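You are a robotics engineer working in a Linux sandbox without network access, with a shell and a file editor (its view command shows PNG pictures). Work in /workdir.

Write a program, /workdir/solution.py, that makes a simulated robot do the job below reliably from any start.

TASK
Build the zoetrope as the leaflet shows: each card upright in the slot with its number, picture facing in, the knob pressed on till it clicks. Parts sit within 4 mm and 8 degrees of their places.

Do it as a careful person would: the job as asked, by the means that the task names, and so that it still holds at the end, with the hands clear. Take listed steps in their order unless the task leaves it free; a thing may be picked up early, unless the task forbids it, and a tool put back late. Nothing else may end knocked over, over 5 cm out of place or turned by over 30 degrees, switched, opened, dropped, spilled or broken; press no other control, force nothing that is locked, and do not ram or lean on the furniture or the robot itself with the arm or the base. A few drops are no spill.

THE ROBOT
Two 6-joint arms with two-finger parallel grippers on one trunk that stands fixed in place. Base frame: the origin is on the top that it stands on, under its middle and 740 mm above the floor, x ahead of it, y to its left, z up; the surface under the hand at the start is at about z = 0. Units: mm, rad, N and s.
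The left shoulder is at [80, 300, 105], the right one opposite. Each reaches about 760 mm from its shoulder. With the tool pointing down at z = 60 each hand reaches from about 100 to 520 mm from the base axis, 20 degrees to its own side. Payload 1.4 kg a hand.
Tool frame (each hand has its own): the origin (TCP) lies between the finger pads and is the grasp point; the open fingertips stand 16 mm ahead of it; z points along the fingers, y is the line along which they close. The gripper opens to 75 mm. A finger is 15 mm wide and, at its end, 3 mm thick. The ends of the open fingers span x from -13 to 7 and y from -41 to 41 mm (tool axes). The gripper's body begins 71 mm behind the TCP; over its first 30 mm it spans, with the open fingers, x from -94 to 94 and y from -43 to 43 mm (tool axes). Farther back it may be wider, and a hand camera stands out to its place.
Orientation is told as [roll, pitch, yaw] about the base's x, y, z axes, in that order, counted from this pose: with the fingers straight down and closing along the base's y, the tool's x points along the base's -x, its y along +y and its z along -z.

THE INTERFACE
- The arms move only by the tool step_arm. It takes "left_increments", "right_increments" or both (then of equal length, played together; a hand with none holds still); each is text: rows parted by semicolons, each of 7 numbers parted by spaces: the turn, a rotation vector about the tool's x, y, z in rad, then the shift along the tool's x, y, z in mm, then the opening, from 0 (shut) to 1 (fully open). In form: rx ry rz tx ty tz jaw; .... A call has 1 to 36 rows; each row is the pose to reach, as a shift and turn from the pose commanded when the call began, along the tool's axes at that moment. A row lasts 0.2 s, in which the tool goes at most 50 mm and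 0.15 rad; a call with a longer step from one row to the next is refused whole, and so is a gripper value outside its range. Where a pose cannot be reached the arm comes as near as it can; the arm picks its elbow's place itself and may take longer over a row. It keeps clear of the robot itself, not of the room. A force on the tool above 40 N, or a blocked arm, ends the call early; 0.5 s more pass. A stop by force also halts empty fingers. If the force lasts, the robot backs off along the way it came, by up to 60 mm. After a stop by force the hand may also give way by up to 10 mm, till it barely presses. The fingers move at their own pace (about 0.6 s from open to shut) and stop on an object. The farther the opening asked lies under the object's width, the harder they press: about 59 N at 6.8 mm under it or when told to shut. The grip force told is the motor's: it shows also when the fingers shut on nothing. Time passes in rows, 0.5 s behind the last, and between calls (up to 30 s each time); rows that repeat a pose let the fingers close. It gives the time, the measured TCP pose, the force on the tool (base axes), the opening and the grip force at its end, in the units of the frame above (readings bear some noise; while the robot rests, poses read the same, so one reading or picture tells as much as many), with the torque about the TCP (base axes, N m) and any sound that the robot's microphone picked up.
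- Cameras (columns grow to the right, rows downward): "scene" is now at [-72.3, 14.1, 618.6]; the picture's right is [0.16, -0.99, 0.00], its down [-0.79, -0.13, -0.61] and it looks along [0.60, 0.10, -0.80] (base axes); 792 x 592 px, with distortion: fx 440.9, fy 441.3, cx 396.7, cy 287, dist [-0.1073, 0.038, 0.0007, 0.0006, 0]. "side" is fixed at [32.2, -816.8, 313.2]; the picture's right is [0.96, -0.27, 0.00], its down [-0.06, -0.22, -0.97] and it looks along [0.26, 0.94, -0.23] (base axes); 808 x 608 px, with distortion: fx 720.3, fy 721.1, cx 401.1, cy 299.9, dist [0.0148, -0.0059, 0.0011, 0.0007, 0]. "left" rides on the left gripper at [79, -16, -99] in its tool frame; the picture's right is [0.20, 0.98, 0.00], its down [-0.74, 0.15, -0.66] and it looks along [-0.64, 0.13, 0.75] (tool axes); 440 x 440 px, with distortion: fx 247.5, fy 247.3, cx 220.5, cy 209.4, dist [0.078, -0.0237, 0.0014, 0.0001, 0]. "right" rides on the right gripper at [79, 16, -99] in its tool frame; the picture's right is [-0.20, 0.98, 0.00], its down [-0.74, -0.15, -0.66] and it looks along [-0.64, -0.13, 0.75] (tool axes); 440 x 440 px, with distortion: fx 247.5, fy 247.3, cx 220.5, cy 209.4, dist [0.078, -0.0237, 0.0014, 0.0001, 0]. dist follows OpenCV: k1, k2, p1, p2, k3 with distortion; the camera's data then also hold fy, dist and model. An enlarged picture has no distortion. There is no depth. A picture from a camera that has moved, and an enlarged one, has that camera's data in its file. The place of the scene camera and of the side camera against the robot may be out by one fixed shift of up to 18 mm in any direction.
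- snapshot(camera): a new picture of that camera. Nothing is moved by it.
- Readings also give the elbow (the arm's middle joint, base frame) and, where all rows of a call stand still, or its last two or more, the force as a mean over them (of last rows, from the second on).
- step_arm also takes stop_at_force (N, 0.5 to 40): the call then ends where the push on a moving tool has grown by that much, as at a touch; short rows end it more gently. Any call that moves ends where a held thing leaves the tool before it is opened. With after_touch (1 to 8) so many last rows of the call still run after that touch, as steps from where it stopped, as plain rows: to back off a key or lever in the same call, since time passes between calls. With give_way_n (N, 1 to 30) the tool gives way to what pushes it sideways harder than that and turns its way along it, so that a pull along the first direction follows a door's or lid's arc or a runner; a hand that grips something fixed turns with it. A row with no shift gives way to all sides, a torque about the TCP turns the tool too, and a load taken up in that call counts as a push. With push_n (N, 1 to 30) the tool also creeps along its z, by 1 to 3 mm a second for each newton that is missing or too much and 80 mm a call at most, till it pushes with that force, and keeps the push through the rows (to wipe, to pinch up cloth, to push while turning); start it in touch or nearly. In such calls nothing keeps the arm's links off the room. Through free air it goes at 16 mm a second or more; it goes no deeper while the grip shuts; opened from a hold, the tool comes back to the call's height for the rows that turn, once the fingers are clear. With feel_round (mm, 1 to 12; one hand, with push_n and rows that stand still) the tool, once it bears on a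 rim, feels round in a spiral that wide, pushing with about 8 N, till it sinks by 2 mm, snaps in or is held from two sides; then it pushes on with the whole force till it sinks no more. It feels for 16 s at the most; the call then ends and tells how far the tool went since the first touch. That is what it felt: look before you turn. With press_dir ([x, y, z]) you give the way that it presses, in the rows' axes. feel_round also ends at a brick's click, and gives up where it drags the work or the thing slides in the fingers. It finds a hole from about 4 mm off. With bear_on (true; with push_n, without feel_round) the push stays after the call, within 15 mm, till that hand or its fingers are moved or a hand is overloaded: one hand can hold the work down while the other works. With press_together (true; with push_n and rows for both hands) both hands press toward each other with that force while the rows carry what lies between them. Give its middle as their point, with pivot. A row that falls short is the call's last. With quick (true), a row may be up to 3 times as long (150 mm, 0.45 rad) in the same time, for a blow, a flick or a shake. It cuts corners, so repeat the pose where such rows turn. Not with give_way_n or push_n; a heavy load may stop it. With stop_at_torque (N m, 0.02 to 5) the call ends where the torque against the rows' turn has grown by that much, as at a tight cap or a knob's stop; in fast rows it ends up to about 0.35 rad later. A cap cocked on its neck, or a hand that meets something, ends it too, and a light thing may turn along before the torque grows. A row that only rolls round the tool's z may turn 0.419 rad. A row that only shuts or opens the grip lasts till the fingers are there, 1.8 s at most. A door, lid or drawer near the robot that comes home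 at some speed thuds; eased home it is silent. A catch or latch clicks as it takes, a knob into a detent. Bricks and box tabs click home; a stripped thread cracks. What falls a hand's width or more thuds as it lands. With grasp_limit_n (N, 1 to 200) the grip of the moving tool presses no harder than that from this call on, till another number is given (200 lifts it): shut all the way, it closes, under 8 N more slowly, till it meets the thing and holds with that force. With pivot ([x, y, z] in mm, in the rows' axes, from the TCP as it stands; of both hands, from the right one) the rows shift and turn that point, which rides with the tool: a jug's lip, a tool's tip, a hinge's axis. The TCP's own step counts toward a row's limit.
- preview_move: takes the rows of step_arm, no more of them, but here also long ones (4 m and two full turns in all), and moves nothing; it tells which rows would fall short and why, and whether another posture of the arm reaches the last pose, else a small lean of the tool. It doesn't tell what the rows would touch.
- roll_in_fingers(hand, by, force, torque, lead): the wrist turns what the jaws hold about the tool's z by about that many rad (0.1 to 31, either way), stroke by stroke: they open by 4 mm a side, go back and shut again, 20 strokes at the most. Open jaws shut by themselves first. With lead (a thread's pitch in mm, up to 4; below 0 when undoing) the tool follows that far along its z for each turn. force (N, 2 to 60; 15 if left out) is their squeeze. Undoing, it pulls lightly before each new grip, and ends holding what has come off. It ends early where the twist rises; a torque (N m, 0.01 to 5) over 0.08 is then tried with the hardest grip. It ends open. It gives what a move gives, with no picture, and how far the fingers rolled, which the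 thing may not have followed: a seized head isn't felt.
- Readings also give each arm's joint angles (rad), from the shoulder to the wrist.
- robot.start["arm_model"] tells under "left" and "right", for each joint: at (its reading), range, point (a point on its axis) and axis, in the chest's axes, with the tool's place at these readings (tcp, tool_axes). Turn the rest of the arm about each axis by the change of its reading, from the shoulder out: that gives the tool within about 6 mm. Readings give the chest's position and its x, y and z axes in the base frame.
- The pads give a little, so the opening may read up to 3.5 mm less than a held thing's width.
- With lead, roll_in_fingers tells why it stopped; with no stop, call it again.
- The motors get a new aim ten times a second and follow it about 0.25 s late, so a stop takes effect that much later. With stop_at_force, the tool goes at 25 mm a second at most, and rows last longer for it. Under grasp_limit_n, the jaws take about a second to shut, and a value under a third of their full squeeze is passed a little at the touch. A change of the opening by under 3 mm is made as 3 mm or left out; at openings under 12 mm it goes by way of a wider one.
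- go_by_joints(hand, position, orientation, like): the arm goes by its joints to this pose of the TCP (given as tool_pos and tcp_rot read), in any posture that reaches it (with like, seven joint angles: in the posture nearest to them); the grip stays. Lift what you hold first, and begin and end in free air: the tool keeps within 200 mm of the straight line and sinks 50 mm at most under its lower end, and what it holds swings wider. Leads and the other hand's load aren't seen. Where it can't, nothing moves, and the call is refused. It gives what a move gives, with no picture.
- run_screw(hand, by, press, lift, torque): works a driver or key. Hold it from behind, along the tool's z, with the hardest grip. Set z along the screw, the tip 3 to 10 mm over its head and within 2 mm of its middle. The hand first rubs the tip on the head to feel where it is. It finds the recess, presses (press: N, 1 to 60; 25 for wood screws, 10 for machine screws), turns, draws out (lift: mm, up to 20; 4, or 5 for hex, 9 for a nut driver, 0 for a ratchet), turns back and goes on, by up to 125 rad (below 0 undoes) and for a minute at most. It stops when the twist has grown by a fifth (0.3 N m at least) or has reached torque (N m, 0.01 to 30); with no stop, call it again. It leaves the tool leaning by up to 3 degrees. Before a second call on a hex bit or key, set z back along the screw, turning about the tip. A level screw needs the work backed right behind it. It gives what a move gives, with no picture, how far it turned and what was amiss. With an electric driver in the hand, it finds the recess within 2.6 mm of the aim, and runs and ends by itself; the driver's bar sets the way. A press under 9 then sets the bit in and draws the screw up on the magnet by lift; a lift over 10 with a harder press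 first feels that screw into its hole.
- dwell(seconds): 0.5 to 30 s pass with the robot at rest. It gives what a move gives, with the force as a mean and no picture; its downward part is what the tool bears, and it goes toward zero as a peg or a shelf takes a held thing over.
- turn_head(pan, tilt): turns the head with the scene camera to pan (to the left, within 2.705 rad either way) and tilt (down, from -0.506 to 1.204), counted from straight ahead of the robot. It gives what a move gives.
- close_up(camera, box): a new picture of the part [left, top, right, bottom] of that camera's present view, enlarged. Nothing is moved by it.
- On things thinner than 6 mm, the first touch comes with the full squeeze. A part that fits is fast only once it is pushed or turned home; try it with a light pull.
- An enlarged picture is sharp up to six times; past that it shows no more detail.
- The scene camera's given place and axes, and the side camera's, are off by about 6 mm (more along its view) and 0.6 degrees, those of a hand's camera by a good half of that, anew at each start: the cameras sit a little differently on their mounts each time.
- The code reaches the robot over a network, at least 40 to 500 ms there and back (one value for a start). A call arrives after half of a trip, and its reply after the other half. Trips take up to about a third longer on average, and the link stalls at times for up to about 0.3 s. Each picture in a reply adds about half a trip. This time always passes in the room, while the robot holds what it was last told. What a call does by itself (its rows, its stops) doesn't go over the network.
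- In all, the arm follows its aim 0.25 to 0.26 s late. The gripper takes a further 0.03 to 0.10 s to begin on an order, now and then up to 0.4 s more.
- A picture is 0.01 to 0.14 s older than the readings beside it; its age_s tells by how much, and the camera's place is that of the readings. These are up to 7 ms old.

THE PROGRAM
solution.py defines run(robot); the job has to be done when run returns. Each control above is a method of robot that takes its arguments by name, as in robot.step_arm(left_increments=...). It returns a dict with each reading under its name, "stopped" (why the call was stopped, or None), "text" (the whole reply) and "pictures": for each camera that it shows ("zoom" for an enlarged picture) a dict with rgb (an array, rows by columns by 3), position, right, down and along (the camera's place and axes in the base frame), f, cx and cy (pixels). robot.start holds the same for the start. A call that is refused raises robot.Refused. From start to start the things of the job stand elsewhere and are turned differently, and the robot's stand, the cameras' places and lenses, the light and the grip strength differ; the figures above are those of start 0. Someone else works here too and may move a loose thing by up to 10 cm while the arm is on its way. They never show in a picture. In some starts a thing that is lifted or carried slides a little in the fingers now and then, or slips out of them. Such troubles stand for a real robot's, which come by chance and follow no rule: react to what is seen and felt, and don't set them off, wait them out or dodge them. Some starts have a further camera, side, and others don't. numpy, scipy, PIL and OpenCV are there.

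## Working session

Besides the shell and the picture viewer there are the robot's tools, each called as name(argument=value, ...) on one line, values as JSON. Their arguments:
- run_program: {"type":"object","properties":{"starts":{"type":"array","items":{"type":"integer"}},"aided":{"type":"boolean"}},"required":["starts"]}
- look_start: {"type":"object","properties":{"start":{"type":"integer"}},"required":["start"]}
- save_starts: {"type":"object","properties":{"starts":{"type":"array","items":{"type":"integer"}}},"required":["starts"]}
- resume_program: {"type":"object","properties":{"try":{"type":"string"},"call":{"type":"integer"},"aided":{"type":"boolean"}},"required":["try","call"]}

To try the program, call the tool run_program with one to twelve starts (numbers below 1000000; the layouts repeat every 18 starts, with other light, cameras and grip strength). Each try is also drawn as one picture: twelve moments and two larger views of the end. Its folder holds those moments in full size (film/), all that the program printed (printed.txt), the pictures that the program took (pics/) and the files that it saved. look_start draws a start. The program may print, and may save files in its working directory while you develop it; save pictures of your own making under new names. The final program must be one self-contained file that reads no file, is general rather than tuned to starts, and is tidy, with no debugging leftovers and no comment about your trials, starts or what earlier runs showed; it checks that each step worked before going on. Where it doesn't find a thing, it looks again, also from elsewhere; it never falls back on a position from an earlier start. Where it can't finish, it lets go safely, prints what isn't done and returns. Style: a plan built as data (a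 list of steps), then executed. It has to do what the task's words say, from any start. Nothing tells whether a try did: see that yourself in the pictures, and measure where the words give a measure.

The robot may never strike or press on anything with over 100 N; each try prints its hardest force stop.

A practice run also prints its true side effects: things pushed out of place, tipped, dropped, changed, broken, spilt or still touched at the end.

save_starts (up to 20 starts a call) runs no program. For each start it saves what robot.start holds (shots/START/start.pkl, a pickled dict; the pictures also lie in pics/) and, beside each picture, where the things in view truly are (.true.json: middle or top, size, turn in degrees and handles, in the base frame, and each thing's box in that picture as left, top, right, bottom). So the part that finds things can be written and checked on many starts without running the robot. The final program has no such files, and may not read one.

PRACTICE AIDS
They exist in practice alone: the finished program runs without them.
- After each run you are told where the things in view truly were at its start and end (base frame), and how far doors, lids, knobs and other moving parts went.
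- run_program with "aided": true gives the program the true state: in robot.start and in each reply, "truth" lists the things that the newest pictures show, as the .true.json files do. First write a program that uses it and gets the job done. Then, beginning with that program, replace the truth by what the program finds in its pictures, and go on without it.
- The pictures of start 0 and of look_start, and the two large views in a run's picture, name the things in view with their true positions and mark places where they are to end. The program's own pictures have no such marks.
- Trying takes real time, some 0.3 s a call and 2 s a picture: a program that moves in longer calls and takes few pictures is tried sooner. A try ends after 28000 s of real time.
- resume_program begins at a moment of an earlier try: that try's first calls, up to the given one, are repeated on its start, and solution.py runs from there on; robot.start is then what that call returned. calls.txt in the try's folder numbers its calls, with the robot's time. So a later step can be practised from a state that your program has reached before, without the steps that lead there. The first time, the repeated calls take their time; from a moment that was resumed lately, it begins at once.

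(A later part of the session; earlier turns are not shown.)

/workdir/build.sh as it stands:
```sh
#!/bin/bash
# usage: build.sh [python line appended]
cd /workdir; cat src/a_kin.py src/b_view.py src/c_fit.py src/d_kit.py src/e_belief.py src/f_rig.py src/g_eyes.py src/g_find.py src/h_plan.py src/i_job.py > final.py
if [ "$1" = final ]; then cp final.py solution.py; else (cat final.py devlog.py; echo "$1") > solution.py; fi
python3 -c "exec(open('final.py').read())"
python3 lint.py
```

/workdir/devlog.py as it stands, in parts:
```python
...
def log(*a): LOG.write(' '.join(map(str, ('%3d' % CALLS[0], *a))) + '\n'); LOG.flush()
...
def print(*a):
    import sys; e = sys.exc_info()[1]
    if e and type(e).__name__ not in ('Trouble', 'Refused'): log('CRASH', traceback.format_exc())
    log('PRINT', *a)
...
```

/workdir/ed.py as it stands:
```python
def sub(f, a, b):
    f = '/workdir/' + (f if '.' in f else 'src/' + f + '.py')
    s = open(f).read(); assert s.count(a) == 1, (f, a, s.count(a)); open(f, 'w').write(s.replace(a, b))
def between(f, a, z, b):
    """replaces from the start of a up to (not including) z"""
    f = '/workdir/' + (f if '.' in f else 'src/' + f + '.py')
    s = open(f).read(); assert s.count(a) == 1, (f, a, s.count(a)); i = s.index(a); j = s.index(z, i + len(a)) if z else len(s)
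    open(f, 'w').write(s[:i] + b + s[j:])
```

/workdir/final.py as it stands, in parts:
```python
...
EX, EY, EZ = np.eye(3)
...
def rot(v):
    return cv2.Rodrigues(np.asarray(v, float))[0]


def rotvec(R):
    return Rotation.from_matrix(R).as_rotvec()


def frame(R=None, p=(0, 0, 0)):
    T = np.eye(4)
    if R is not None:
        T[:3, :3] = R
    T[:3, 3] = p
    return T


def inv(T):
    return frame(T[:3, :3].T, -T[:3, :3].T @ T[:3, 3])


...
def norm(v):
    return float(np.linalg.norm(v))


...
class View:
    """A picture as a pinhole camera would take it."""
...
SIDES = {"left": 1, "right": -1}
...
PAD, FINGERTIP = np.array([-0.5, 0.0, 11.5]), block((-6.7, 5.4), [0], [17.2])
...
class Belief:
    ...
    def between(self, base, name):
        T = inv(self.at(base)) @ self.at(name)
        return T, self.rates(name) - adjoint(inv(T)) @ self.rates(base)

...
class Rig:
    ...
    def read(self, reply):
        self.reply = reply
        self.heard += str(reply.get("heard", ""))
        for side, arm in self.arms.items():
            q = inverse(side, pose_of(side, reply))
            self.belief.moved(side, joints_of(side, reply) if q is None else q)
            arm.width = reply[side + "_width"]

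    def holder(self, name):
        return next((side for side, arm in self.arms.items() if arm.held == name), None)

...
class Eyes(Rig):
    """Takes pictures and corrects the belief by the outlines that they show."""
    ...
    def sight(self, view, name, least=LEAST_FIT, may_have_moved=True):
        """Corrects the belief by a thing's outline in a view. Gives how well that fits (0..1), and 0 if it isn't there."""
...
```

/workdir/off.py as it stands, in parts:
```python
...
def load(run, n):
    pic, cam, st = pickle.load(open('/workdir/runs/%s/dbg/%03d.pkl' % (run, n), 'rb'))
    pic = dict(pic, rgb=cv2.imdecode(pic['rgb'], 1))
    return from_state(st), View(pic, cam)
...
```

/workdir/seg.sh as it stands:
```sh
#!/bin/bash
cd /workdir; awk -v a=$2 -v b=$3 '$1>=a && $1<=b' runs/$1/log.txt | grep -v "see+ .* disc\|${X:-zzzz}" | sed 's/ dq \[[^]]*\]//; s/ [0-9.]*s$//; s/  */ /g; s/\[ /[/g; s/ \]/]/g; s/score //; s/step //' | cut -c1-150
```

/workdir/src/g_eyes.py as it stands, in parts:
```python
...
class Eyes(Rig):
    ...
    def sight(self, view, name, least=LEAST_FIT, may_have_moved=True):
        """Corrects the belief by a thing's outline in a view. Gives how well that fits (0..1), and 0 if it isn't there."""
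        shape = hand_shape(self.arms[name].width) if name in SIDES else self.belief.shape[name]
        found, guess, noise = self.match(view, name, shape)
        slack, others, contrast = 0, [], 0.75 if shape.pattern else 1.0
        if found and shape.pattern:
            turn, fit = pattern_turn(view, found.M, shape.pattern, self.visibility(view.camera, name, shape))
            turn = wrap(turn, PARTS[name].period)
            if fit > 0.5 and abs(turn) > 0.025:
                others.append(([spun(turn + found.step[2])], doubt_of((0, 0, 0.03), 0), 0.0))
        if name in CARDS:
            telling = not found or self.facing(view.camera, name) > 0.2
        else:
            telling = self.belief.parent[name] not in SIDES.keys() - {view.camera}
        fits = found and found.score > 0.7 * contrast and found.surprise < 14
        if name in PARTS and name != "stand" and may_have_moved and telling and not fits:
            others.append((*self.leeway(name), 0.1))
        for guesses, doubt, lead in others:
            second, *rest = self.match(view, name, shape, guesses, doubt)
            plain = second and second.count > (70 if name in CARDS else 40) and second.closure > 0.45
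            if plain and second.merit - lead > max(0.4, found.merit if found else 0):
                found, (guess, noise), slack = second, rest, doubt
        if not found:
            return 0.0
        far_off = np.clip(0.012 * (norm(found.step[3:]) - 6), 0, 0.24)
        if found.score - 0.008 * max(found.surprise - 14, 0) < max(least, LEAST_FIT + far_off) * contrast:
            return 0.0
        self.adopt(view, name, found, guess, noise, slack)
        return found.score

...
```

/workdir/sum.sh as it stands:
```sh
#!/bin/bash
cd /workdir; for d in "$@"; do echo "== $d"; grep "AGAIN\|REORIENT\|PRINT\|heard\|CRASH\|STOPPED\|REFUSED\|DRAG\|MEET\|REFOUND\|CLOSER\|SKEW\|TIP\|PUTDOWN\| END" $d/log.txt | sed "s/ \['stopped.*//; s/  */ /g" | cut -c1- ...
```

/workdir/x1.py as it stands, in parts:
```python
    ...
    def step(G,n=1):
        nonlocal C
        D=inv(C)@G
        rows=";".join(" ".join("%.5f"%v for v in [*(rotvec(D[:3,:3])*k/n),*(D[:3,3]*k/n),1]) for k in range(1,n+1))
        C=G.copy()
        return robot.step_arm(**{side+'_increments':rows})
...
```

View /workdir/v/m.png

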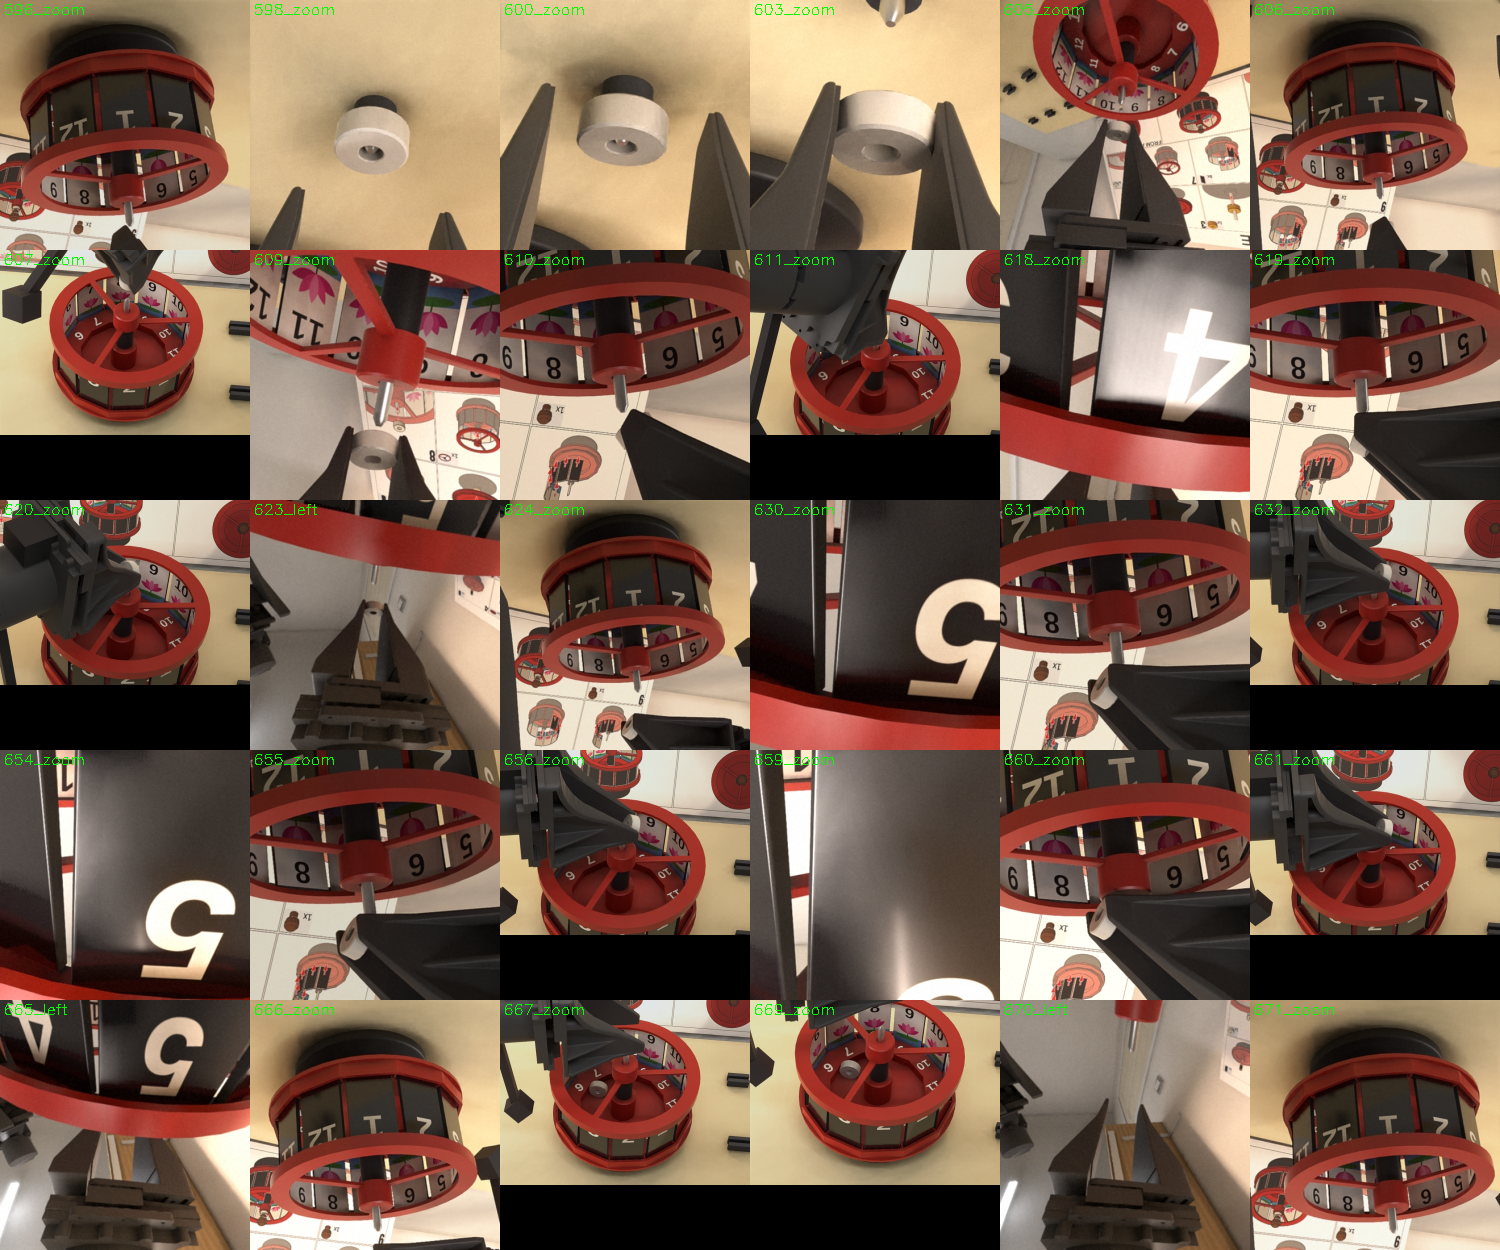

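```bash
cd /workdir && ./build.sh ""; grep -h "see.* washer" runs/03[3-8]_*/log.txt | grep "see+" | wc -l; python3 - <<'E'
import glob,re,numpy as np
# accumulated believed turn of held parts: 'rel' lines
for name in ('collar','disc','sleeve','ring','washer','knob'):
    out=[]
    for f in sorted(glob.glob('runs/03[3-8]_*/log.txt')):
        v=[np.hypot(*list(map(float,m.split()))[:2]) for m in re.findall(r' rel %s \[[^]]*\] r\[([^]]*)\]'%name,open(f).read())]
        if v: out.append((round(max(v)),f.split('/')[1][9:]))
    print(name,len(out),sorted(out)[::-1][:9])
E
sed -n '/^@dataclass/,/^# ------/p' src/d_kit.py | head -50; sed -n '/^def search_outline/,$p' src/c_fit.py
```

```text
unused: [] lines 2710 longest 152
193
collar 58 [(6, '84'), (3, '1111'), (3, '1003'), (2, '63'), (2, '606'), (2, '2424'), (1, '9671'), (1, '909'), (1, '86')]
disc 58 [(2, '808'), (2, '75'), (1, '9671'), (1, '909'), (1, '89'), (1, '88'), (1, '87'), (1, '86'), (1, '8520')]
sleeve 58 [(2, '86'), (2, '72'), (2, '606'), (2, '101'), (1, '909'), (1, '89'), (1, '88'), (1, '87'), (1, '8520')]
ring 57 [(1, '86'), (1, '8520'), (1, '85'), (1, '83'), (1, '81'), (1, '80'), (1, '78'), (1, '61'), (1, '4111')]
washer 57 [(25, '63'), (2, '74'), (2, '5238'), (2, '2222'), (2, '1818'), (1, '9671'), (1, '909'), (1, '88'), (1, '87')]
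knob 57 [(1, '88'), (1, '87'), (1, '8520'), (1, '85'), (1, '83'), (1, '808'), (1, '80'), (1, '79'), (1, '78')]
@dataclass(frozen=True)
class Part:
    shape: Shape
    colour: tuple
    patch: float            # width of its coloured patch, seen from above
    width: float            # across the grip
    grip: float             # height of the grip over the foot
    height: float
    seat: float = 0.0       # height of the foot over the stand's, once built in
    reversible: bool = False
    recess: float = 0.0     # height of the bore's mouth over the foot
    weight: float = 0.1
    period: float = 2 * math.pi


PARTS = {
    "stand": Part(stand_shape(), BLACKISH, 100, 6, 0, SPINDLE_TIP),
    "collar": Part(bush_shape(GOLD, 11.85, 12, 3.5), GOLDEN, 22, 23.8, 9, 12, seat=26, reversible=True, weight=0.3),
    "disc": Part(disc_shape(), REDDISH, 140, 28, 22, 34, seat=38, weight=1.5),
    "sleeve": Part(bush_shape(DARK, 8.92, 32.8, 3.2), BLACKISH, 22, 18, 19, 32.8, seat=72, reversible=True),
    "ring": Part(ring_shape(), REDDISH, 150, 25.6, 19.5, 24, seat=98.5, recess=5.4, weight=0.6, period=2 * math.pi / 3),
    "washer": Part(bush_shape(ANY, 9.92, 7.8, 3.3, (1, 2)), WHITISH, 18, 20, 5.5, 7.8, seat=122.5, reversible=True),
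    "knob": Part(knob_shape(), BROWNISH, 24, 25, 19.5, 25, seat=130.5),
    **{name: Part(card_shape(n), BLUISH, 22, CARD_THICK, 51, CARD_HEIGHT) for name, n in zip(CARDS, NUMBERS)},
}
BOARD, ANY_CARD = board_shape(), card_shape()
HOLDER = plain_shape(block((-6, 6), (-13, 0, 13), (0, 10)))
PEG = plain_shape(rod((0, 0, 0), (0, 0, 9), 2.5))
PEG_PLACES = ((-110, 175, 0), (-110, 110, 0), (-125, 45, 0), (100, 350, 0))
LEAFLET = plain_shape([(175 + 0.56 * z + x, y, z - 10) for x in (0, 4) for y in range(-230, 231, 20) for z in range(0, 281, 20)])
ARM_BASE = plain_shape(block((-45, 0, 45), (-100, -50, 0, 50, 100), (0, 8)), rod((0, 0, 0), (0, 0, 135), 50, 7))


# ---------------------------------------------------------------- the hands (tool frame)
def search_outline(view, M, cov, extra, outline):
    """As `match_outline` within `cov` + `extra`. Where `cov` is wide and the match poor, a plainly better one is sought farther out."""
    variances, axes = np.linalg.eigh(cov[3:, 3:])
    wide, best = [cov[:, 3:] @ axis / math.sqrt(variance) for variance, axis in zip(variances, axes.T) if variance > 16], None
    for start in [np.zeros(6)] + [s * step for step in reversed(wide) for s in (-1.6, 1.6)]:
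        found = match_outline(view, M, cov + extra, outline, start)
        if found and found.count >= 16 and found.surprise < 40 and (not best or found.merit + found.closure > best.merit + best.closure + 0.2):
            best = found
        if best and best.closure > 0.7:
            break
    return best


def pattern_turn(view, M, pattern, visible):
    """The turn about its axis that lays a red part's pattern on the picture, and how well it fits then (0..1)."""
    X, pale = pattern
    uv = view.pixels(apply(M, X))
    seen = view.shows(uv) & visible(M, X.reshape(-1, 3)).reshape(pale.shape)
    if seen.mean() < 0.2:
        return 0.0, 0.0
    rgb = sample(view.blurred(0.8), uv) + 4
    shade = rgb[..., 1] / (rgb[..., 0] + rgb[..., 1])
    shade = (shade - shade[seen].mean()) * seen

    def slide(a, b):
        return np.fft.irfft(np.fft.rfft(a) * np.fft.rfft(b).conj()).sum(0)

    spread = slide(seen, pale ** 2) - slide(seen, pale) ** 2 / seen.sum()
    fit = slide(shade, pale) / np.sqrt((shade ** 2).sum() * np.maximum(spread, 0.3 * spread.max()) + 1e-9)
    return wrap(2 * math.pi * fit.argmax() / len(fit)), float(fit.max())
```

run_program(starts=[60010])

```text
start 60010: the program ran to its end; ended at 738 s after 578 calls; force stops 0; side effects: none; picture: runs/041_start60010/film.png
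truly, at the start (base frame, mm): bearing collar middle [120.0, 112.0, 6.0], turned -113.0 degrees; slotted disc middle [298.0, 408.0, 27.0], turned -172.0 degrees; spacer sleeve middle [489.0, 369.0, 26.0], turned -54.0 degrees; picture card middle [260.0, -105.0, 41.0], turned -90.0 degrees; picture card middle [260.0, -177.0, 41.0], turned -90.0 degrees; picture card middle [260.0, -249.0, 41.0], turned -90.0 degrees; picture card middle [260.0, -321.0, 41.0], turned -90.0 degrees; picture card middle [355.0, -105.0, 41.0], turned -90.0 degrees; picture card middle [355.0, -177.0, 41.0], turned -90.0 degrees; picture card middle [355.0, -249.0, 41.0], turned -90.0 degrees; picture card middle [355.0, -321.0, 41.0], turned -90.0 degrees; picture card middle [450.0, -105.0, 41.0], turned -90.0 degrees; picture card middle [450.0, -177.0, 41.0], turned -90.0 degrees; picture card middle [450.0, -249.0, 41.0], turned -90.0 degrees; picture card middle [450.0, -321.0, 41.0], turned -90.0 degrees; top ring middle [435.0, 220.0, 22.0], turned -90.0 degrees
truly, at the end (base frame, mm): bearing collar middle [361.0, 30.0, 42.0], turned -156.0 degrees; slotted disc middle [360.0, 30.0, 65.0], turned 121.0 degrees; spacer sleeve middle [360.0, 30.0, 98.0], turned -92.0 degrees; picture card middle [418.0, 65.0, 83.0], turned -59.0 degrees; picture card middle [292.0, 29.0, 83.0], turned 92.0 degrees; picture card middle [396.0, -28.0, 83.0], turned -149.0 degrees; picture card middle [325.0, 88.0, 83.0], turned 31.0 degrees; picture card middle [328.0, -29.0, 83.0], turned 151.0 degrees; picture card middle [359.0, 98.0, 83.0], turned 1.0 degrees; picture card middle [420.0, -3.0, 83.0], turned -119.0 degrees; picture card middle [304.0, -4.0, 83.0], turned 121.0 degrees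; picture card middle [362.0, -38.0, 83.0], turned -179.0 degrees; picture card middle [301.0, 63.0, 83.0], turned 62.0 degrees; picture card middle [428.0, 31.0, 83.0], turned -89.0 degrees; picture card middle [393.0, 90.0, 83.0], turned -29.0 degrees; top ring middle [360.0, 30.0, 120.0], turned -119.0 degrees
```

```bash
cd /workdir && f() { n=$(grep "PICK washer" runs/$1/log.txt | head -1 | awk '{print $1}'); ./seg.sh $1 $((n+4)) $((n+$2)) | grep "washer\|in hand" | cut -c1-105; }; f 041_start60010 20; echo; f $(basename runs/03[3-8]_start63) 20
```

```text
521 see left washer 0.72/0.73 n 142 sur 3.9 [-1.8 -1.2 0.2] [-0.5 -0.7 0.]
524 see left washer 0.70/0.60 n 100 sur 0.6 [-0.7 0.9 0.9] [0.1 0.4 -0.]
524 in hand [-0.5 0.2 1.] r[0. -0. 0.1]
526 see left washer 0.56/0.56 n 102 sur 1.2 [-1.5 0.9 0.6] [0.5 0.8 0.]
526 see+ left washer 0.58/0.57 n 100 sur 4.8 [-2.8 2. 1.8] [7.3 7.2 -0.1]
527 see right washer 0.84/0.84 n 29 sur 8.5 [8.6 4.5 -3.2] [-0.9 -1.6 -0.]
527 rel washer [0.9 -1.8 161.3] r[-0.5 -0.7 -0.] 0.35
529 see left washer 0.65/0.58 n 98 sur 2.7 [-1. 1. 1.] [0.1 0.1 -0.]
529 see+ left washer 0.63/0.55 n 99 sur 0.2 [-1.3 1.2 1.2] [0.2 0.3 -0.]
530 see right washer 0.89/0.90 n 25 sur 0.9 [1.8 1.1 -0.6] [0.1 -0.5 0.]
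530 rel washer [-1.1 -0.1 142.2] r[0.1 0. -0.] 0.27
532 see left washer 0.68/0.62 n 97 sur 2.3 [-1.2 1.1 1.] [-0.1 0.4 -0.]
532 see+ left washer 0.67/0.60 n 98 sur 0.2 [-1.5 1.4 1.2] [0.1 0.5 -0.]
532 rel washer [-1.1 0.2 141.8] r[0.1 0.2 -0.] 0.27
534 see left washer 0.66/0.60 n 97 sur 1.8 [-1.3 1.1 1.] [0. 0.3 -0.]
534 see+ left washer 0.66/0.60 n 99 sur 0.3 [-1.7 1.5 1.3] [0.2 0.5 -0.]
534 rel washer [0.9 -0.3 144.6] r[-0.1 -0.2 -0.] 0.38
536 see left washer 0.76/0.75 n 88 sur 2.0 [-1.8 1.4 1.3] [0. 0.4 -0.]
537 see right washer 0.73/0.71 n 21 sur 0.4 [-2. -1.8 0.9] [0.1 -0.1 0.]
537 rel washer [0. 0.3 129.3] r[0.1 0.1 -0.] 0.26

608 see left washer 0.79/0.81 n 141 sur 1.5 [-0.9 -0.7 0.] [-0.3 -0.8 0.]
611 see left washer 0.72/0.55 n 102 sur 1.0 [-1. 1.3 0.8] [0.5 0.3 0.]
611 in hand [0.4 -0.7 2.3] r[0. -0.2 0.3]
613 see left washer 0.43/0.42 n 102 sur 0.4 [-0.4 0.3 0.] [0.7 0.2 -0.]
613 see+ left washer 0.56/0.55 n 105 sur 2.4 [1. -1.5 3.3] [4.8 4.3 -0.3]
614 see right washer nothing
615 see scene washer nothing
615 rel washer [-0.8 0.7 164.9] r[17.7 17.8 -2.5] 2.58
617 see left washer 0.27/0.28 n 91 sur 2.5 [0.4 -1.4 -0.1] [-0.2 0.8 0.2]
617 see+ left washer 0.78/0.78 n 102 sur 2.2 [-1.9 2. -3.] [-4.5 -4. -0.3]
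618 see right washer nothing
619 see scene washer nothing
619 rel washer [-2.5 2.4 137.2] r[-17.2 -17.2 -2.4] 1.98
621 see left washer 0.75/0.74 n 101 sur 0.5 [1.1 -0.8 -0.7] [-0.3 -0.3 0.]
622 see right washer 0.61/0.55 n 19 sur 5.3 [0.6 -2.4 -0.8] [-0.2 -0.5 0.]
622 rel washer [2.9 -1. 140.2] r[-0.2 -0.2 -0.] 0.28
624 see left washer 0.71/0.66 n 102 sur 1.4 [-1. 0.8 0.5] [0.2 -0. 0.]
624 rel washer [0.6 0. 141.5] r[-0.1 -0.1 -0.] 0.37
```

```bash
cd /workdir && cat > slide.py <<'E'
import glob,pickle,numpy as np,sys,os
from scipy.spatial.transform import Rotation
res={}
for d in sorted(glob.glob('runs/03[3-8]_*'))+glob.glob('runs/041*'):
    first={};prev={}
    for f in sorted(glob.glob(d+'/dbg/*.pkl'),key=lambda f:int(os.path.basename(f)[:-4])):
        st=pickle.load(open(f,'rb'))[2]; b=st['belief']
        for side,a in st['arms'].items():
            n=a['held']
            if n!=prev.get(side): first[side]=None
            prev[side]=n
            if not n or b['parent'][n]!=side: continue
            if first[side] is None: first[side]=(b['place'][n],st['calls'])
            T=b['place'][n]@np.linalg.inv(first[side][0]); r=np.degrees(Rotation.from_matrix(T[:3,:3]).as_rotvec())
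            res.setdefault((n.split()[0],d[5:],first[side][1]),[]).append((round(r[1]),round(np.linalg.norm(T[:3,3]))))
for name in ('collar','disc','sleeve','card','ring','washer','knob'):
    L=sorted(((max(abs(a) for a,_ in v),v[-1],k[1].replace('_start',':'),k[2]) for k,v in res.items() if k[0]==name),reverse=True)
    print(name,len(L),L[:6])
E
python3 slide.py
```

```text
collar 51 [(8, (-8, 3), '034:84', 49), (2, (0, 1), '038:2424', 47), (2, (0, 1), '038:2020', 47), (2, (-1, 1), '037:606', 48), (2, (-2, 1), '037:1111', 53), (1, (0, 2), '037:909', 49)]
disc 53 [(1, (-1, 7), '037:808', 70), (0, (0, 5), '038:1414', 118), (0, (0, 2), '038:2323', 77), (0, (0, 2), '038:1818', 74), (0, (0, 2), '038:1313', 76), (0, (0, 2), '037:303', 72)]
sleeve 57 [(3, (3, 1), '034:83', 109), (3, (-3, 2), '037:101', 137), (2, (2, 2), '035:32964', 112), (2, (1, 1), '037:1212', 106), (2, (-1, 1), '038:1919', 144), (2, (-1, 1), '034:83', 128)]
card 617 [(9, (2, 24), '035:7457', 284), (7, (6, 5), '035:7457', 2421), (5, (5, 36), '035:7457', 203), (5, (-4, 2), '035:2017', 669), (5, (-5, 11), '035:7457', 966), (4, (4, 4), '035:7457', 327)]
ring 51 [(0, (0, 3), '035:4111', 579), (0, (0, 2), '041:60010', 504), (0, (0, 2), '038:2424', 555), (0, (0, 2), '038:1313', 563), (0, (0, 2), '037:909', 583), (0, (0, 2), '037:404', 629)]
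washer 50 [(2, (1, 2), '035:4111', 600), (2, (1, 1), '035:10745', 584), (2, (0, 1), '038:1313', 589), (2, (0, 1), '034:83', 741), (1, (1, 2), '034:78', 605), (1, (1, 1), '038:1919', 602)]
knob 54 [(2, (1, 1), '035:32964', 769), (1, (1, 2), '037:1212', 593), (1, (1, 1), '035:9671', 559), (1, (1, 1), '035:8520', 589), (1, (0, 2), '038:1919', 623), (1, (0, 2), '038:1414', 642)]
```

```bash
cd /workdir && cat off.py | head -40; cat > t101.py <<'E'
from off import *
import json,glob
def pic(n,cam):
    f=glob.glob('runs/040_start60010/pics/%d_*.json'%n)[0]; j=json.load(open(f)); j['rgb']=cv2.imread(f[:-4]+'png')[...,::-1].copy(); return View(j,cam)
s,v=load('041_start60010',524)
old=Eyes.match
def m(s,view,name,*a,**k):
    o=old(s,view,name,*a,**k); f=o[0]
    if f: print('   ',name,'%.2f/%.2f merit %.2f n %d sur %.1f'%(f.score,f.closure,f.merit,f.count,f.surprise),'guess %.2f step %.2f'%(norm(rotvec(o[1][:3,:3])),norm(f.step[:3])),np.round(f.step[3:],1))
    return o
Eyes.match=m
T0=s.belief.place['washer'].copy()
print(s.sight(pic(603,'left'),'washer')); T1=s.belief.between('left camera','washer')[0]
s,v=load('041_start60010',526); s.belief.place['washer']=s.belief.place['left camera']@T1
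for n in (605,609,614,623):
    print(n,s.sight(pic(n,'left'),'washer'),np.round(np.degrees(rotvec((s.belief.place['washer']@inv(T0))[:3,:3]))))
E
python3 t101.py
```

```text
# offline harness: exec final.py + helpers to rebuild a Builder from a dbg pickle
import os, sys, pickle, time, glob, json
exec(open('/workdir/final.py').read())
np.set_printoptions(precision=1, suppress=True, linewidth=220)
def shape_named(n):
    return PARTS[n].shape if n in PARTS else dict(board=BOARD, holder=HOLDER, peg=PEG, leaflet=LEAFLET).get(n.split()[0])
def show(T): return '%s r%s' % (T[:3, 3], np.degrees(rotvec(T[:3, :3])))
def from_state(st):
    s = Builder.__new__(Builder); s.belief = Belief(); s.arms = {k: Arm(k) for k in SIDES}; s.at = s.belief.at
    vars(s.belief).update(st['belief']); vars(s).update(st.get('rest', {}))
    for k, a in st['arms'].items(): vars(s.arms[k]).update(a)
    s.belief.shape = {n: shape_named(n) for n in st['shapes'] if shape_named(n)}
    s.spare_room = 4; s.variation = cycle((0, 0.13))
    return s
def load(run, n):
    pic, cam, st = pickle.load(open('/workdir/runs/%s/dbg/%03d.pkl' % (run, n), 'rb'))
    pic = dict(pic, rgb=cv2.imdecode(pic['rgb'], 1))
    return from_state(st), View(pic, cam)
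def draw(s, view, name, M, shape=None, img=None, col=(0, 255, 0)):
    shape = shape or s.belief.shape[name]
    img = view.rgb[..., ::-1].copy() if img is None else img
    e = shape.outline(inv(M)[:3, 3]); uv = image_edges(view, M, *e[:3])[1][s.visibility(view.camera, name, shape)(M, e[0])]
    for p in uv[view.shows(uv)]: cv2.circle(img, tuple(np.round(p * 8).astype(int)), 6, col, -1, cv2.LINE_AA, 3)
    return img
def sheet(imgs, cols, w, out):
    imgs = [cv2.resize(i, (w, int(w * i.shape[0] / i.shape[1])), interpolation=cv2.INTER_AREA) for i in imgs]
    h = max(i.shape[0] for i in imgs); rows = -(-len(imgs) // cols); S = np.zeros((rows * h, cols * w, 3), np.uint8)
    for k, i in enumerate(imgs): S[k // cols * h:k // cols * h + i.shape[0], k % cols * w:k % cols * w + w] = i
    cv2.imwrite(out, S)
    washer 0.70/0.61 merit 0.70 n 99 sur 1.1 guess 0.00 step 0.01 [-0.5  0.7  1.4]
0.70250237
    washer 0.55/0.53 merit 0.55 n 103 sur 0.4 guess 0.00 step 0.01 [ 0.3 -0.2 -0.4]
    washer 0.72/0.63 merit 0.69 n 110 sur 10.3 guess 0.33 step 0.21 [ 2.9 -2.5 -5.6]
605 0.72045374 [-1. 31.  4.]
    washer 0.29/0.30 merit 0.29 n 84 sur 1.1 guess 0.00 step 0.01 [ 0.6 -0.1  0.2]
    washer 0.39/0.38 merit 0.38 n 113 sur 4.3 guess 0.15 step 0.06 [-4.6  2.1  8. ]
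609 0.0 [-1. 31.  4.]
    washer 0.01/0.01 merit 0.01 n 89 sur 0.0 guess 0.00 step 0.00 [-0.3  0.1  0.1]
    washer 0.42/0.23 merit 0.36 n 144 sur 22.6 guess 0.15 step 0.10 [  5.4  -4.5 -17. ]
614 0.0 [-1. 31.  4.]
    washer 0.35/0.35 merit 0.34 n 82 sur 3.9 guess 0.00 step 0.03 [ 2.4 -1.2 -0. ]
    washer 0.51/0.46 merit 0.49 n 111 sur 4.3 guess 0.33 step 0.04 [-5.8  3.9  4. ]
623 0.0 [-1. 31.  4.]
```

```bash
cd /workdir && cat > t102.py <<'E'
from off import *
n=big=lost=0; L=[]
for d in sorted(glob.glob('runs/03[3-8]_*'))+glob.glob('runs/041*'):
    calls=sorted({int(l.split()[0]) for l in open(d+'/log.txt') if ' see ' in l and any(k in l for k in(' washer ',' collar ',' knob '))})
    for c in calls:
        if not os.path.exists(d+'/dbg/%03d.pkl'%c): continue
        st=pickle.load(open(d+'/dbg/%03d.pkl'%c,'rb'))
        name=st[1] in SIDES and st[2]['arms'][st[1]]['held']
        if name not in('washer','collar','knob'): continue
        for fake in (0,0.4):
            if fake and n%4: continue
            s,v=load(d[5:],c); T0=s.belief.place[name].copy(); P=frame(None,PAD)
            s.belief.place[name]=P@frame(rot(EY*fake*(1 if n%8 else -1)))@inv(P)@T0
            fit=s.sight(v,name); a=abs(np.degrees(rotvec((s.belief.place[name]@inv(T0))[:3,:3])[1]))
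            L.append((name,fake,bool(fit),a))
        n+=1
for name in('washer','collar','knob'):
    A=[l for l in L if l[0]==name and not l[1]]; B=[l for l in L if l[0]==name and l[1]]
    print(name,len(A),'unseen',sum(not l[2] for l in A),'falsely turned',[round(l[3]) for l in A if l[3]>4],'| a 23 deg error put right',sum(l[3]<8 for l in B),'of',len(B))
E
timeout 280 python3 t102.py
python3 - <<'E'
from ed import *
sub('src/g_eyes.py','''            if plain and second.merit - lead > max(0.4, found.merit if found else 0):
''','''            if plain and self.holder(name):     # the farther a part would have turned in the fingers, the better it has to fit
                lead += 0.4 * norm(rotvec(rest[0][:3, :3]) + second.step[:3])
            if plain and second.merit - lead > max(0.4, found.merit if found else 0):
''')
E
./build.sh ""; python3 t101.py | grep -v "^  "; timeout 280 python3 t102.py
```

```text
washer 250 unseen 0 falsely turned [] | a 23 deg error put right 58 of 63
collar 307 unseen 0 falsely turned [] | a 23 deg error put right 75 of 78
knob 242 unseen 0 falsely turned [] | a 23 deg error put right 56 of 59
unused: [] lines 2712 longest 152
0.70250237
605 0.5467023 [ 0. -0. -0.]
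609 0.7389768 [ 0. -0. -0.]
614 0.0 [ 0. -0. -0.]
623 0.57392263 [ 0.  0. -0.]
washer 250 unseen 0 falsely turned [] | a 23 deg error put right 46 of 63
collar 307 unseen 0 falsely turned [] | a 23 deg error put right 74 of 78
knob 242 unseen 0 falsely turned [] | a 23 deg error put right 50 of 59
```

run_program(starts=[50010,70008,70018,70026,70030,70036])

```text
start 50010: the program ran to its end; ended at 817 s after 643 calls; force stops 0; side effects: none; picture: runs/042_start50010/film.png
truly, at the start (base frame, mm): bearing collar middle [110.0, -97.0, 6.0], turned -166.0 degrees; slotted disc middle [217.0, 152.0, 27.0], turned 130.0 degrees; spacer sleeve middle [432.0, 189.0, 26.0], turned 111.0 degrees; picture card middle [260.0, -305.0, 41.0], turned -90.0 degrees; picture card middle [260.0, -377.0, 41.0], turned -90.0 degrees; picture card middle [260.0, -449.0, 41.0], turned -90.0 degrees; picture card middle [260.0, -521.0, 41.0], turned -90.0 degrees; picture card middle [355.0, -305.0, 41.0], turned -90.0 degrees; picture card middle [355.0, -377.0, 41.0], turned -90.0 degrees; picture card middle [355.0, -449.0, 41.0], turned -90.0 degrees; picture card middle [355.0, -521.0, 41.0], turned -90.0 degrees; picture card middle [450.0, -305.0, 41.0], turned -90.0 degrees; picture card middle [450.0, -377.0, 41.0], turned -90.0 degrees; picture card middle [450.0, -449.0, 41.0], turned -90.0 degrees; picture card middle [450.0, -521.0, 41.0], turned -90.0 degrees; top ring middle [435.0, 20.0, 22.0], turned -90.0 degrees
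truly, at the end (base frame, mm): bearing collar middle [360.0, -170.0, 42.0], turned 165.0 degrees; slotted disc middle [360.0, -170.0, 65.0], turned 104.0 degrees; spacer sleeve middle [360.0, -170.0, 98.0], turned 110.0 degrees; picture card middle [426.0, -153.0, 83.0], turned -76.0 degrees; picture card middle [294.0, -152.0, 83.0], turned 74.0 degrees; picture card middle [377.0, -236.0, 83.0], turned -165.0 degrees; picture card middle [343.0, -104.0, 83.0], turned 14.0 degrees; picture card middle [311.0, -218.0, 83.0], turned 135.0 degrees; picture card middle [378.0, -104.0, 83.0], turned -15.0 degrees; picture card middle [408.0, -219.0, 83.0], turned -136.0 degrees; picture card middle [294.0, -187.0, 83.0], turned 104.0 degrees; picture card middle [342.0, -236.0, 83.0], turned 165.0 degrees; picture card middle [312.0, -121.0, 83.0], turned 44.0 degrees; picture card middle [425.0, -188.0, 83.0], turned -105.0 degrees; picture card middle [408.0, -123.0, 83.0], turned -46.0 degrees; top ring middle [360.0, -170.0, 120.0], turned -136.0 degrees

start 70008: the program ran to its end; ended at 828 s after 606 calls; force stops 0; side effects: none; picture: runs/042_start70008/film.png
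truly, at the start (base frame, mm): bearing collar middle [110.0, -97.0, 6.0], turned -166.0 degrees; slotted disc middle [217.0, 152.0, 27.0], turned 130.0 degrees; spacer sleeve middle [432.0, 189.0, 26.0], turned 111.0 degrees; picture card middle [260.0, -305.0, 41.0], turned -90.0 degrees; picture card middle [260.0, -377.0, 41.0], turned -90.0 degrees; picture card middle [260.0, -449.0, 41.0], turned -90.0 degrees; picture card middle [260.0, -521.0, 41.0], turned -90.0 degrees; picture card middle [355.0, -305.0, 41.0], turned -90.0 degrees; picture card middle [355.0, -377.0, 41.0], turned -90.0 degrees; picture card middle [355.0, -449.0, 41.0], turned -90.0 degrees; picture card middle [355.0, -521.0, 41.0], turned -90.0 degrees; picture card middle [450.0, -305.0, 41.0], turned -90.0 degrees; picture card middle [450.0, -377.0, 41.0], turned -90.0 degrees; picture card middle [450.0, -449.0, 41.0], turned -90.0 degrees; picture card middle [450.0, -521.0, 41.0], turned -90.0 degrees; top ring middle [435.0, 20.0, 22.0], turned -90.0 degrees
truly, at the end (base frame, mm): bearing collar middle [361.0, -170.0, 42.0], turned 162.0 degrees; slotted disc middle [360.0, -170.0, 65.0], turned 107.0 degrees; spacer sleeve middle [360.0, -170.0, 98.0], turned 95.0 degrees; picture card middle [425.0, -150.0, 83.0], turned -73.0 degrees; picture card middle [294.0, -155.0, 83.0], turned 77.0 degrees; picture card middle [380.0, -235.0, 83.0], turned -163.0 degrees; picture card middle [340.0, -105.0, 83.0], turned 17.0 degrees; picture card middle [314.0, -219.0, 83.0], turned 137.0 degrees; picture card middle [375.0, -103.0, 83.0], turned -13.0 degrees; picture card middle [409.0, -215.0, 83.0], turned -133.0 degrees; picture card middle [297.0, -189.0, 83.0],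 turned 107.0 degrees; picture card middle [345.0, -236.0, 83.0], turned 167.0 degrees; picture card middle [310.0, -123.0, 83.0], turned 47.0 degrees; picture card middle [427.0, -185.0, 83.0], turned -103.0 degrees; picture card middle [406.0, -120.0, 83.0], turned -43.0 degrees; top ring middle [360.0, -170.0, 120.0], turned -133.0 degrees

start 70018: the program ran to its end; ended at 920 s after 583 calls; force stops 0; side effects: none; picture: runs/042_start70018/film.png
truly, at the start (base frame, mm): bearing collar middle [120.0, 112.0, 6.0], turned -113.0 degrees; slotted disc middle [298.0, 408.0, 27.0], turned -172.0 degrees; spacer sleeve middle [489.0, 369.0, 26.0], turned -54.0 degrees; picture card middle [260.0, -105.0, 41.0], turned -90.0 degrees; picture card middle [260.0, -177.0, 41.0], turned -90.0 degrees; picture card middle [260.0, -249.0, 41.0], turned -90.0 degrees; picture card middle [260.0, -321.0, 41.0], turned -90.0 degrees; picture card middle [355.0, -105.0, 41.0], turned -90.0 degrees; picture card middle [355.0, -177.0, 41.0], turned -90.0 degrees; picture card middle [355.0, -249.0, 41.0], turned -90.0 degrees; picture card middle [355.0, -321.0, 41.0], turned -90.0 degrees; picture card middle [450.0, -105.0, 41.0], turned -90.0 degrees; picture card middle [450.0, -177.0, 41.0], turned -90.0 degrees; picture card middle [450.0, -249.0, 41.0], turned -90.0 degrees; picture card middle [450.0, -321.0, 41.0], turned -90.0 degrees; top ring middle [435.0, 220.0, 22.0], turned -90.0 degrees
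truly, at the end (base frame, mm): bearing collar middle [361.0, 30.0, 42.0], turned -156.0 degrees; slotted disc middle [360.0, 30.0, 65.0], turned 122.0 degrees; spacer sleeve middle [361.0, 30.0, 98.0], turned -87.0 degrees; picture card middle [418.0, 66.0, 83.0], turned -58.0 degrees; picture card middle [292.0, 28.0, 83.0], turned 92.0 degrees; picture card middle [395.0, -26.0, 83.0], turned -148.0 degrees; picture card middle [324.0, 88.0, 83.0], turned 32.0 degrees; picture card middle [328.0, -30.0, 83.0], turned 152.0 degrees; picture card middle [358.0, 98.0, 83.0], turned 2.0 degrees; picture card middle [420.0, -2.0, 83.0], turned -118.0 degrees; picture card middle [302.0, -6.0, 83.0], turned 122.0 degrees; picture card middle [362.0, -38.0, 83.0], turned -178.0 degrees; picture card middle [300.0, 62.0, 83.0], turned 62.0 degrees; picture card middle [428.0, 32.0, 83.0], turned -88.0 degrees; picture card middle [392.0, 90.0, 83.0], turned -28.0 degrees; top ring middle [361.0, 30.0, 120.0], turned -118.0 degrees

start 70026: the program ran to its end; ended at 960 s after 695 calls; force stops 0; side effects: none; picture: runs/042_start70026/film.png
truly, at the start (base frame, mm): bearing collar middle [110.0, -97.0, 6.0], turned -166.0 degrees; slotted disc middle [217.0, 152.0, 27.0], turned 130.0 degrees; spacer sleeve middle [432.0, 189.0, 26.0], turned 111.0 degrees; picture card middle [260.0, -305.0, 41.0], turned -90.0 degrees; picture card middle [260.0, -377.0, 41.0], turned -90.0 degrees; picture card middle [260.0, -449.0, 41.0], turned -90.0 degrees; picture card middle [260.0, -521.0, 41.0], turned -90.0 degrees; picture card middle [355.0, -305.0, 41.0], turned -90.0 degrees; picture card middle [355.0, -377.0, 41.0], turned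 -90.0 degrees; picture card middle [355.0, -449.0, 41.0], turned -90.0 degrees; picture card middle [355.0, -521.0, 41.0], turned -90.0 degrees; picture card middle [450.0, -305.0, 41.0], turned -90.0 degrees; picture card middle [450.0, -377.0, 41.0], turned -90.0 degrees; picture card middle [450.0, -449.0, 41.0], turned -90.0 degrees; picture card middle [450.0, -521.0, 41.0], turned -90.0 degrees; top ring middle [435.0, 20.0, 22.0], turned -90.0 degrees
truly, at the end (base frame, mm): bearing collar middle [361.0, -170.0, 42.0], turned 169.0 degrees; slotted disc middle [360.0, -170.0, 65.0], turned 119.0 degrees; spacer sleeve middle [360.0, -170.0, 98.0], turned 121.0 degrees; picture card middle [420.0, -137.0, 83.0], turned -61.0 degrees; picture card middle [292.0, -169.0, 83.0], turned 89.0 degrees; picture card middle [393.0, -230.0, 83.0], turned -150.0 degrees; picture card middle [327.0, -111.0, 83.0], turned 29.0 degrees; picture card middle [325.0, -228.0, 83.0], turned 149.0 degrees; picture card middle [362.0, -102.0, 83.0], turned -1.0 degrees; picture card middle [418.0, -206.0, 83.0], turned -121.0 degrees; picture card middle [303.0, -202.0, 83.0], turned 119.0 degrees; picture card middle [359.0, -238.0, 83.0], turned 179.0 degrees; picture card middle [302.0, -135.0, 83.0], turned 59.0 degrees; picture card middle [426.0, -171.0, 83.0], turned -91.0 degrees; picture card middle [395.0, -112.0, 83.0], turned -31.0 degrees; top ring middle [361.0, -170.0, 120.0], turned -121.0 degrees

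start 70030: the program ran to its end; ended at 1118 s after 680 calls; force stops 0; side effects: none; picture: runs/042_start70030/film.png
truly, at the start (base frame, mm): bearing collar middle [139.0, 412.0, 6.0], turned 115.0 degrees; slotted disc middle [216.0, 593.0, 27.0], turned -53.0 degrees; spacer sleeve middle [493.0, 554.0, 26.0], turned -36.0 degrees; picture card middle [260.0, 95.0, 41.0], turned -90.0 degrees; picture card middle [260.0, 23.0, 41.0], turned -90.0 degrees; picture card middle [260.0, -49.0, 41.0], turned -90.0 degrees; picture card middle [260.0, -121.0, 41.0], turned -90.0 degrees; picture card middle [355.0, 95.0, 41.0], turned -90.0 degrees; picture card middle [355.0, 23.0, 41.0], turned -90.0 degrees; picture card middle [355.0, -49.0, 41.0], turned -90.0 degrees; picture card middle [355.0, -121.0, 41.0], turned -90.0 degrees; picture card middle [450.0, 95.0, 41.0], turned -90.0 degrees; picture card middle [450.0, 23.0, 41.0], turned -90.0 degrees; picture card middle [450.0, -49.0, 41.0], turned -90.0 degrees; picture card middle [450.0, -121.0, 41.0], turned -90.0 degrees; top ring middle [435.0, 420.0, 22.0], turned -90.0 degrees
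truly, at the end (base frame, mm): bearing collar middle [360.0, 230.0, 42.0], turned -94.0 degrees; slotted disc middle [360.0, 230.0, 65.0], turned -166.0 degrees; spacer sleeve middle [360.0, 230.0, 98.0], turned -114.0 degrees; picture card middle [344.0, 294.0, 83.0], turned 14.0 degrees; picture card middle [341.0, 165.0, 83.0], turned 164.0 degrees; picture card middle [426.0, 247.0, 83.0], turned -76.0 degrees; picture card middle [294.0, 214.0, 83.0], turned 104.0 degrees; picture card middle [407.0, 182.0, 83.0], turned -136.0 degrees; picture card middle [294.0, 249.0, 83.0], turned 74.0 degrees; picture card middle [409.0, 278.0, 83.0], turned -46.0 degrees; picture card middle [376.0, 164.0, 83.0], turned -166.0 degrees; picture card middle [425.0, 212.0, 83.0], turned -106.0 degrees; picture card middle [311.0, 183.0, 83.0], turned 134.0 degrees; picture card middle [379.0, 296.0, 83.0], turned -16.0 degrees; picture card middle [314.0, 278.0, 83.0], turned 44.0 degrees; top ring middle [360.0, 230.0, 120.0], turned -166.0 degrees

start 70036: the program ran to its end; ended at 752 s after 600 calls; force stops 0; side effects: none; picture: runs/042_start70036/film.png
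truly, at the start (base frame, mm): bearing collar middle [120.0, 112.0, 6.0], turned -113.0 degrees; slotted disc middle [298.0, 408.0, 27.0], turned -172.0 degrees; spacer sleeve middle [489.0, 369.0, 26.0], turned -54.0 degrees; picture card middle [260.0, -105.0, 41.0], turned -90.0 degrees; picture card middle [260.0, -177.0, 41.0], turned -90.0 degrees; picture card middle [260.0, -249.0, 41.0], turned -90.0 degrees; picture card middle [260.0, -321.0, 41.0], turned -90.0 degrees; picture card middle [355.0, -105.0, 41.0], turned -90.0 degrees; picture card middle [355.0, -177.0, 41.0], turned -90.0 degrees; picture card middle [355.0, -249.0, 41.0], turned -90.0 degrees; picture card middle [355.0, -321.0, 41.0], turned -90.0 degrees; picture card middle [450.0, -105.0, 41.0], turned -90.0 degrees; picture card middle [450.0, -177.0, 41.0], turned -90.0 degrees; picture card middle [450.0, -249.0, 41.0], turned -90.0 degrees; picture card middle [450.0, -321.0, 41.0], turned -90.0 degrees; top ring middle [435.0, 220.0, 22.0], turned -90.0 degrees
truly, at the end (base frame, mm): bearing collar middle [361.0, 30.0, 42.0], turned -156.0 degrees; slotted disc middle [360.0, 30.0, 65.0], turned 120.0 degrees; spacer sleeve middle [361.0, 30.0, 98.0], turned -88.0 degrees; picture card middle [419.0, 64.0, 83.0], turned -60.0 degrees; picture card middle [292.0, 29.0, 83.0], turned 90.0 degrees; picture card middle [395.0, -29.0, 83.0], turned -150.0 degrees; picture card middle [326.0, 89.0, 83.0], turned 30.0 degrees; picture card middle [327.0, -28.0, 83.0], turned 150.0 degrees; picture card middle [360.0, 98.0, 83.0], turned 0.0 degrees; picture card middle [419.0, -4.0, 83.0], turned -120.0 degrees; picture card middle [301.0, -4.0, 83.0], turned 120.0 degrees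; picture card middle [361.0, -38.0, 83.0], turned -180.0 degrees; picture card middle [301.0, 64.0, 83.0], turned 61.0 degrees; picture card middle [428.0, 31.0, 83.0], turned -90.0 degrees; picture card middle [394.0, 89.0, 83.0], turned -30.0 degrees; top ring middle [360.0, 29.0, 120.0], turned -120.0 degrees
```

```bash
cd /workdir; ls runs | tail -8; W=125 ./sum.sh runs/042_* | grep -v "SKEW\|TIP\| END"; diff -r src bak/src_040; tail -2 solution.py
```

```text
040_start60022
041_start60010
042_start50010
042_start70008
042_start70018
042_start70026
042_start70030
042_start70036
== runs/042_start50010
631 TEXT heard: snap
== runs/042_start70008
110 PRINT put the sleeve on the spindle: the sleeve is not where it was
114 REFOUND left 0.82 sleeve [493.4 193.6 26.4] tilt 0 yaw 0
594 TEXT heard: snap
== runs/042_start70018
 96 PRINT put the sleeve on the spindle: the sleeve is not where it was
 99 REFOUND left 0.84 sleeve [443.5 328.1 26. ] tilt 0 yaw 0
571 TEXT heard: snap
== runs/042_start70026
683 TEXT heard: snap
== runs/042_start70030
509 PRINT stand card 12 in its slot: the card 12 is not where it was
518 REFOUND scene 0.95 card 12 [353.5 95.5 41. ] tilt 0 yaw -1
626 MEET knob ('right', np.float64(11.3), '[234.6 -8.1 260.4] r[ -38.7 94.4 -133.8]') 2s
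640 PUTDOWN right knob [156.7 -27.1 0.3]
668 TEXT heard: snap
== runs/042_start70036
584 TEXT heard: snap
diff -r src/g_eyes.py bak/src_040/g_eyes.py
135,136d134
<             if plain and self.holder(name):     # the farther a part would have turned in the fingers, the better it has to fit
<                 lead += 0.4 * norm(rotvec(rest[0][:3, :3]) + second.step[:3])
    except Exception: log('CRASH', traceback.format_exc())
```

```bash
cd /workdir && cp -r src bak/src_042 && ./build.sh final && cmp final.py solution.py && grep -c "pickle\|imwrite\|open(\|truth" solution.py; tail -12 solution.py; python3 -c "print([(s,s%18) for s in (80010,80012,80015,80016,80019,80020,80021,80023,80024,80025,80026,80027)])"
```

```text
unused: [] lines 2712 longest 152
0
    return False


def run(robot):
    builder = Builder(robot)
    for k, step in enumerate(PLAN):
        if not carry_out(builder, step):
            carry_out(builder, LET_GO)
            if not step.made_up_later:
                print("Not done: " + "; ".join(step.aim for step in PLAN[k:]))
                break
    carry_out(builder, WITHDRAW)
[(80010, 0), (80012, 2), (80015, 5), (80016, 6), (80019, 9), (80020, 10), (80021, 11), (80023, 13), (80024, 14), (80025, 15), (80026, 16), (80027, 17)]
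```

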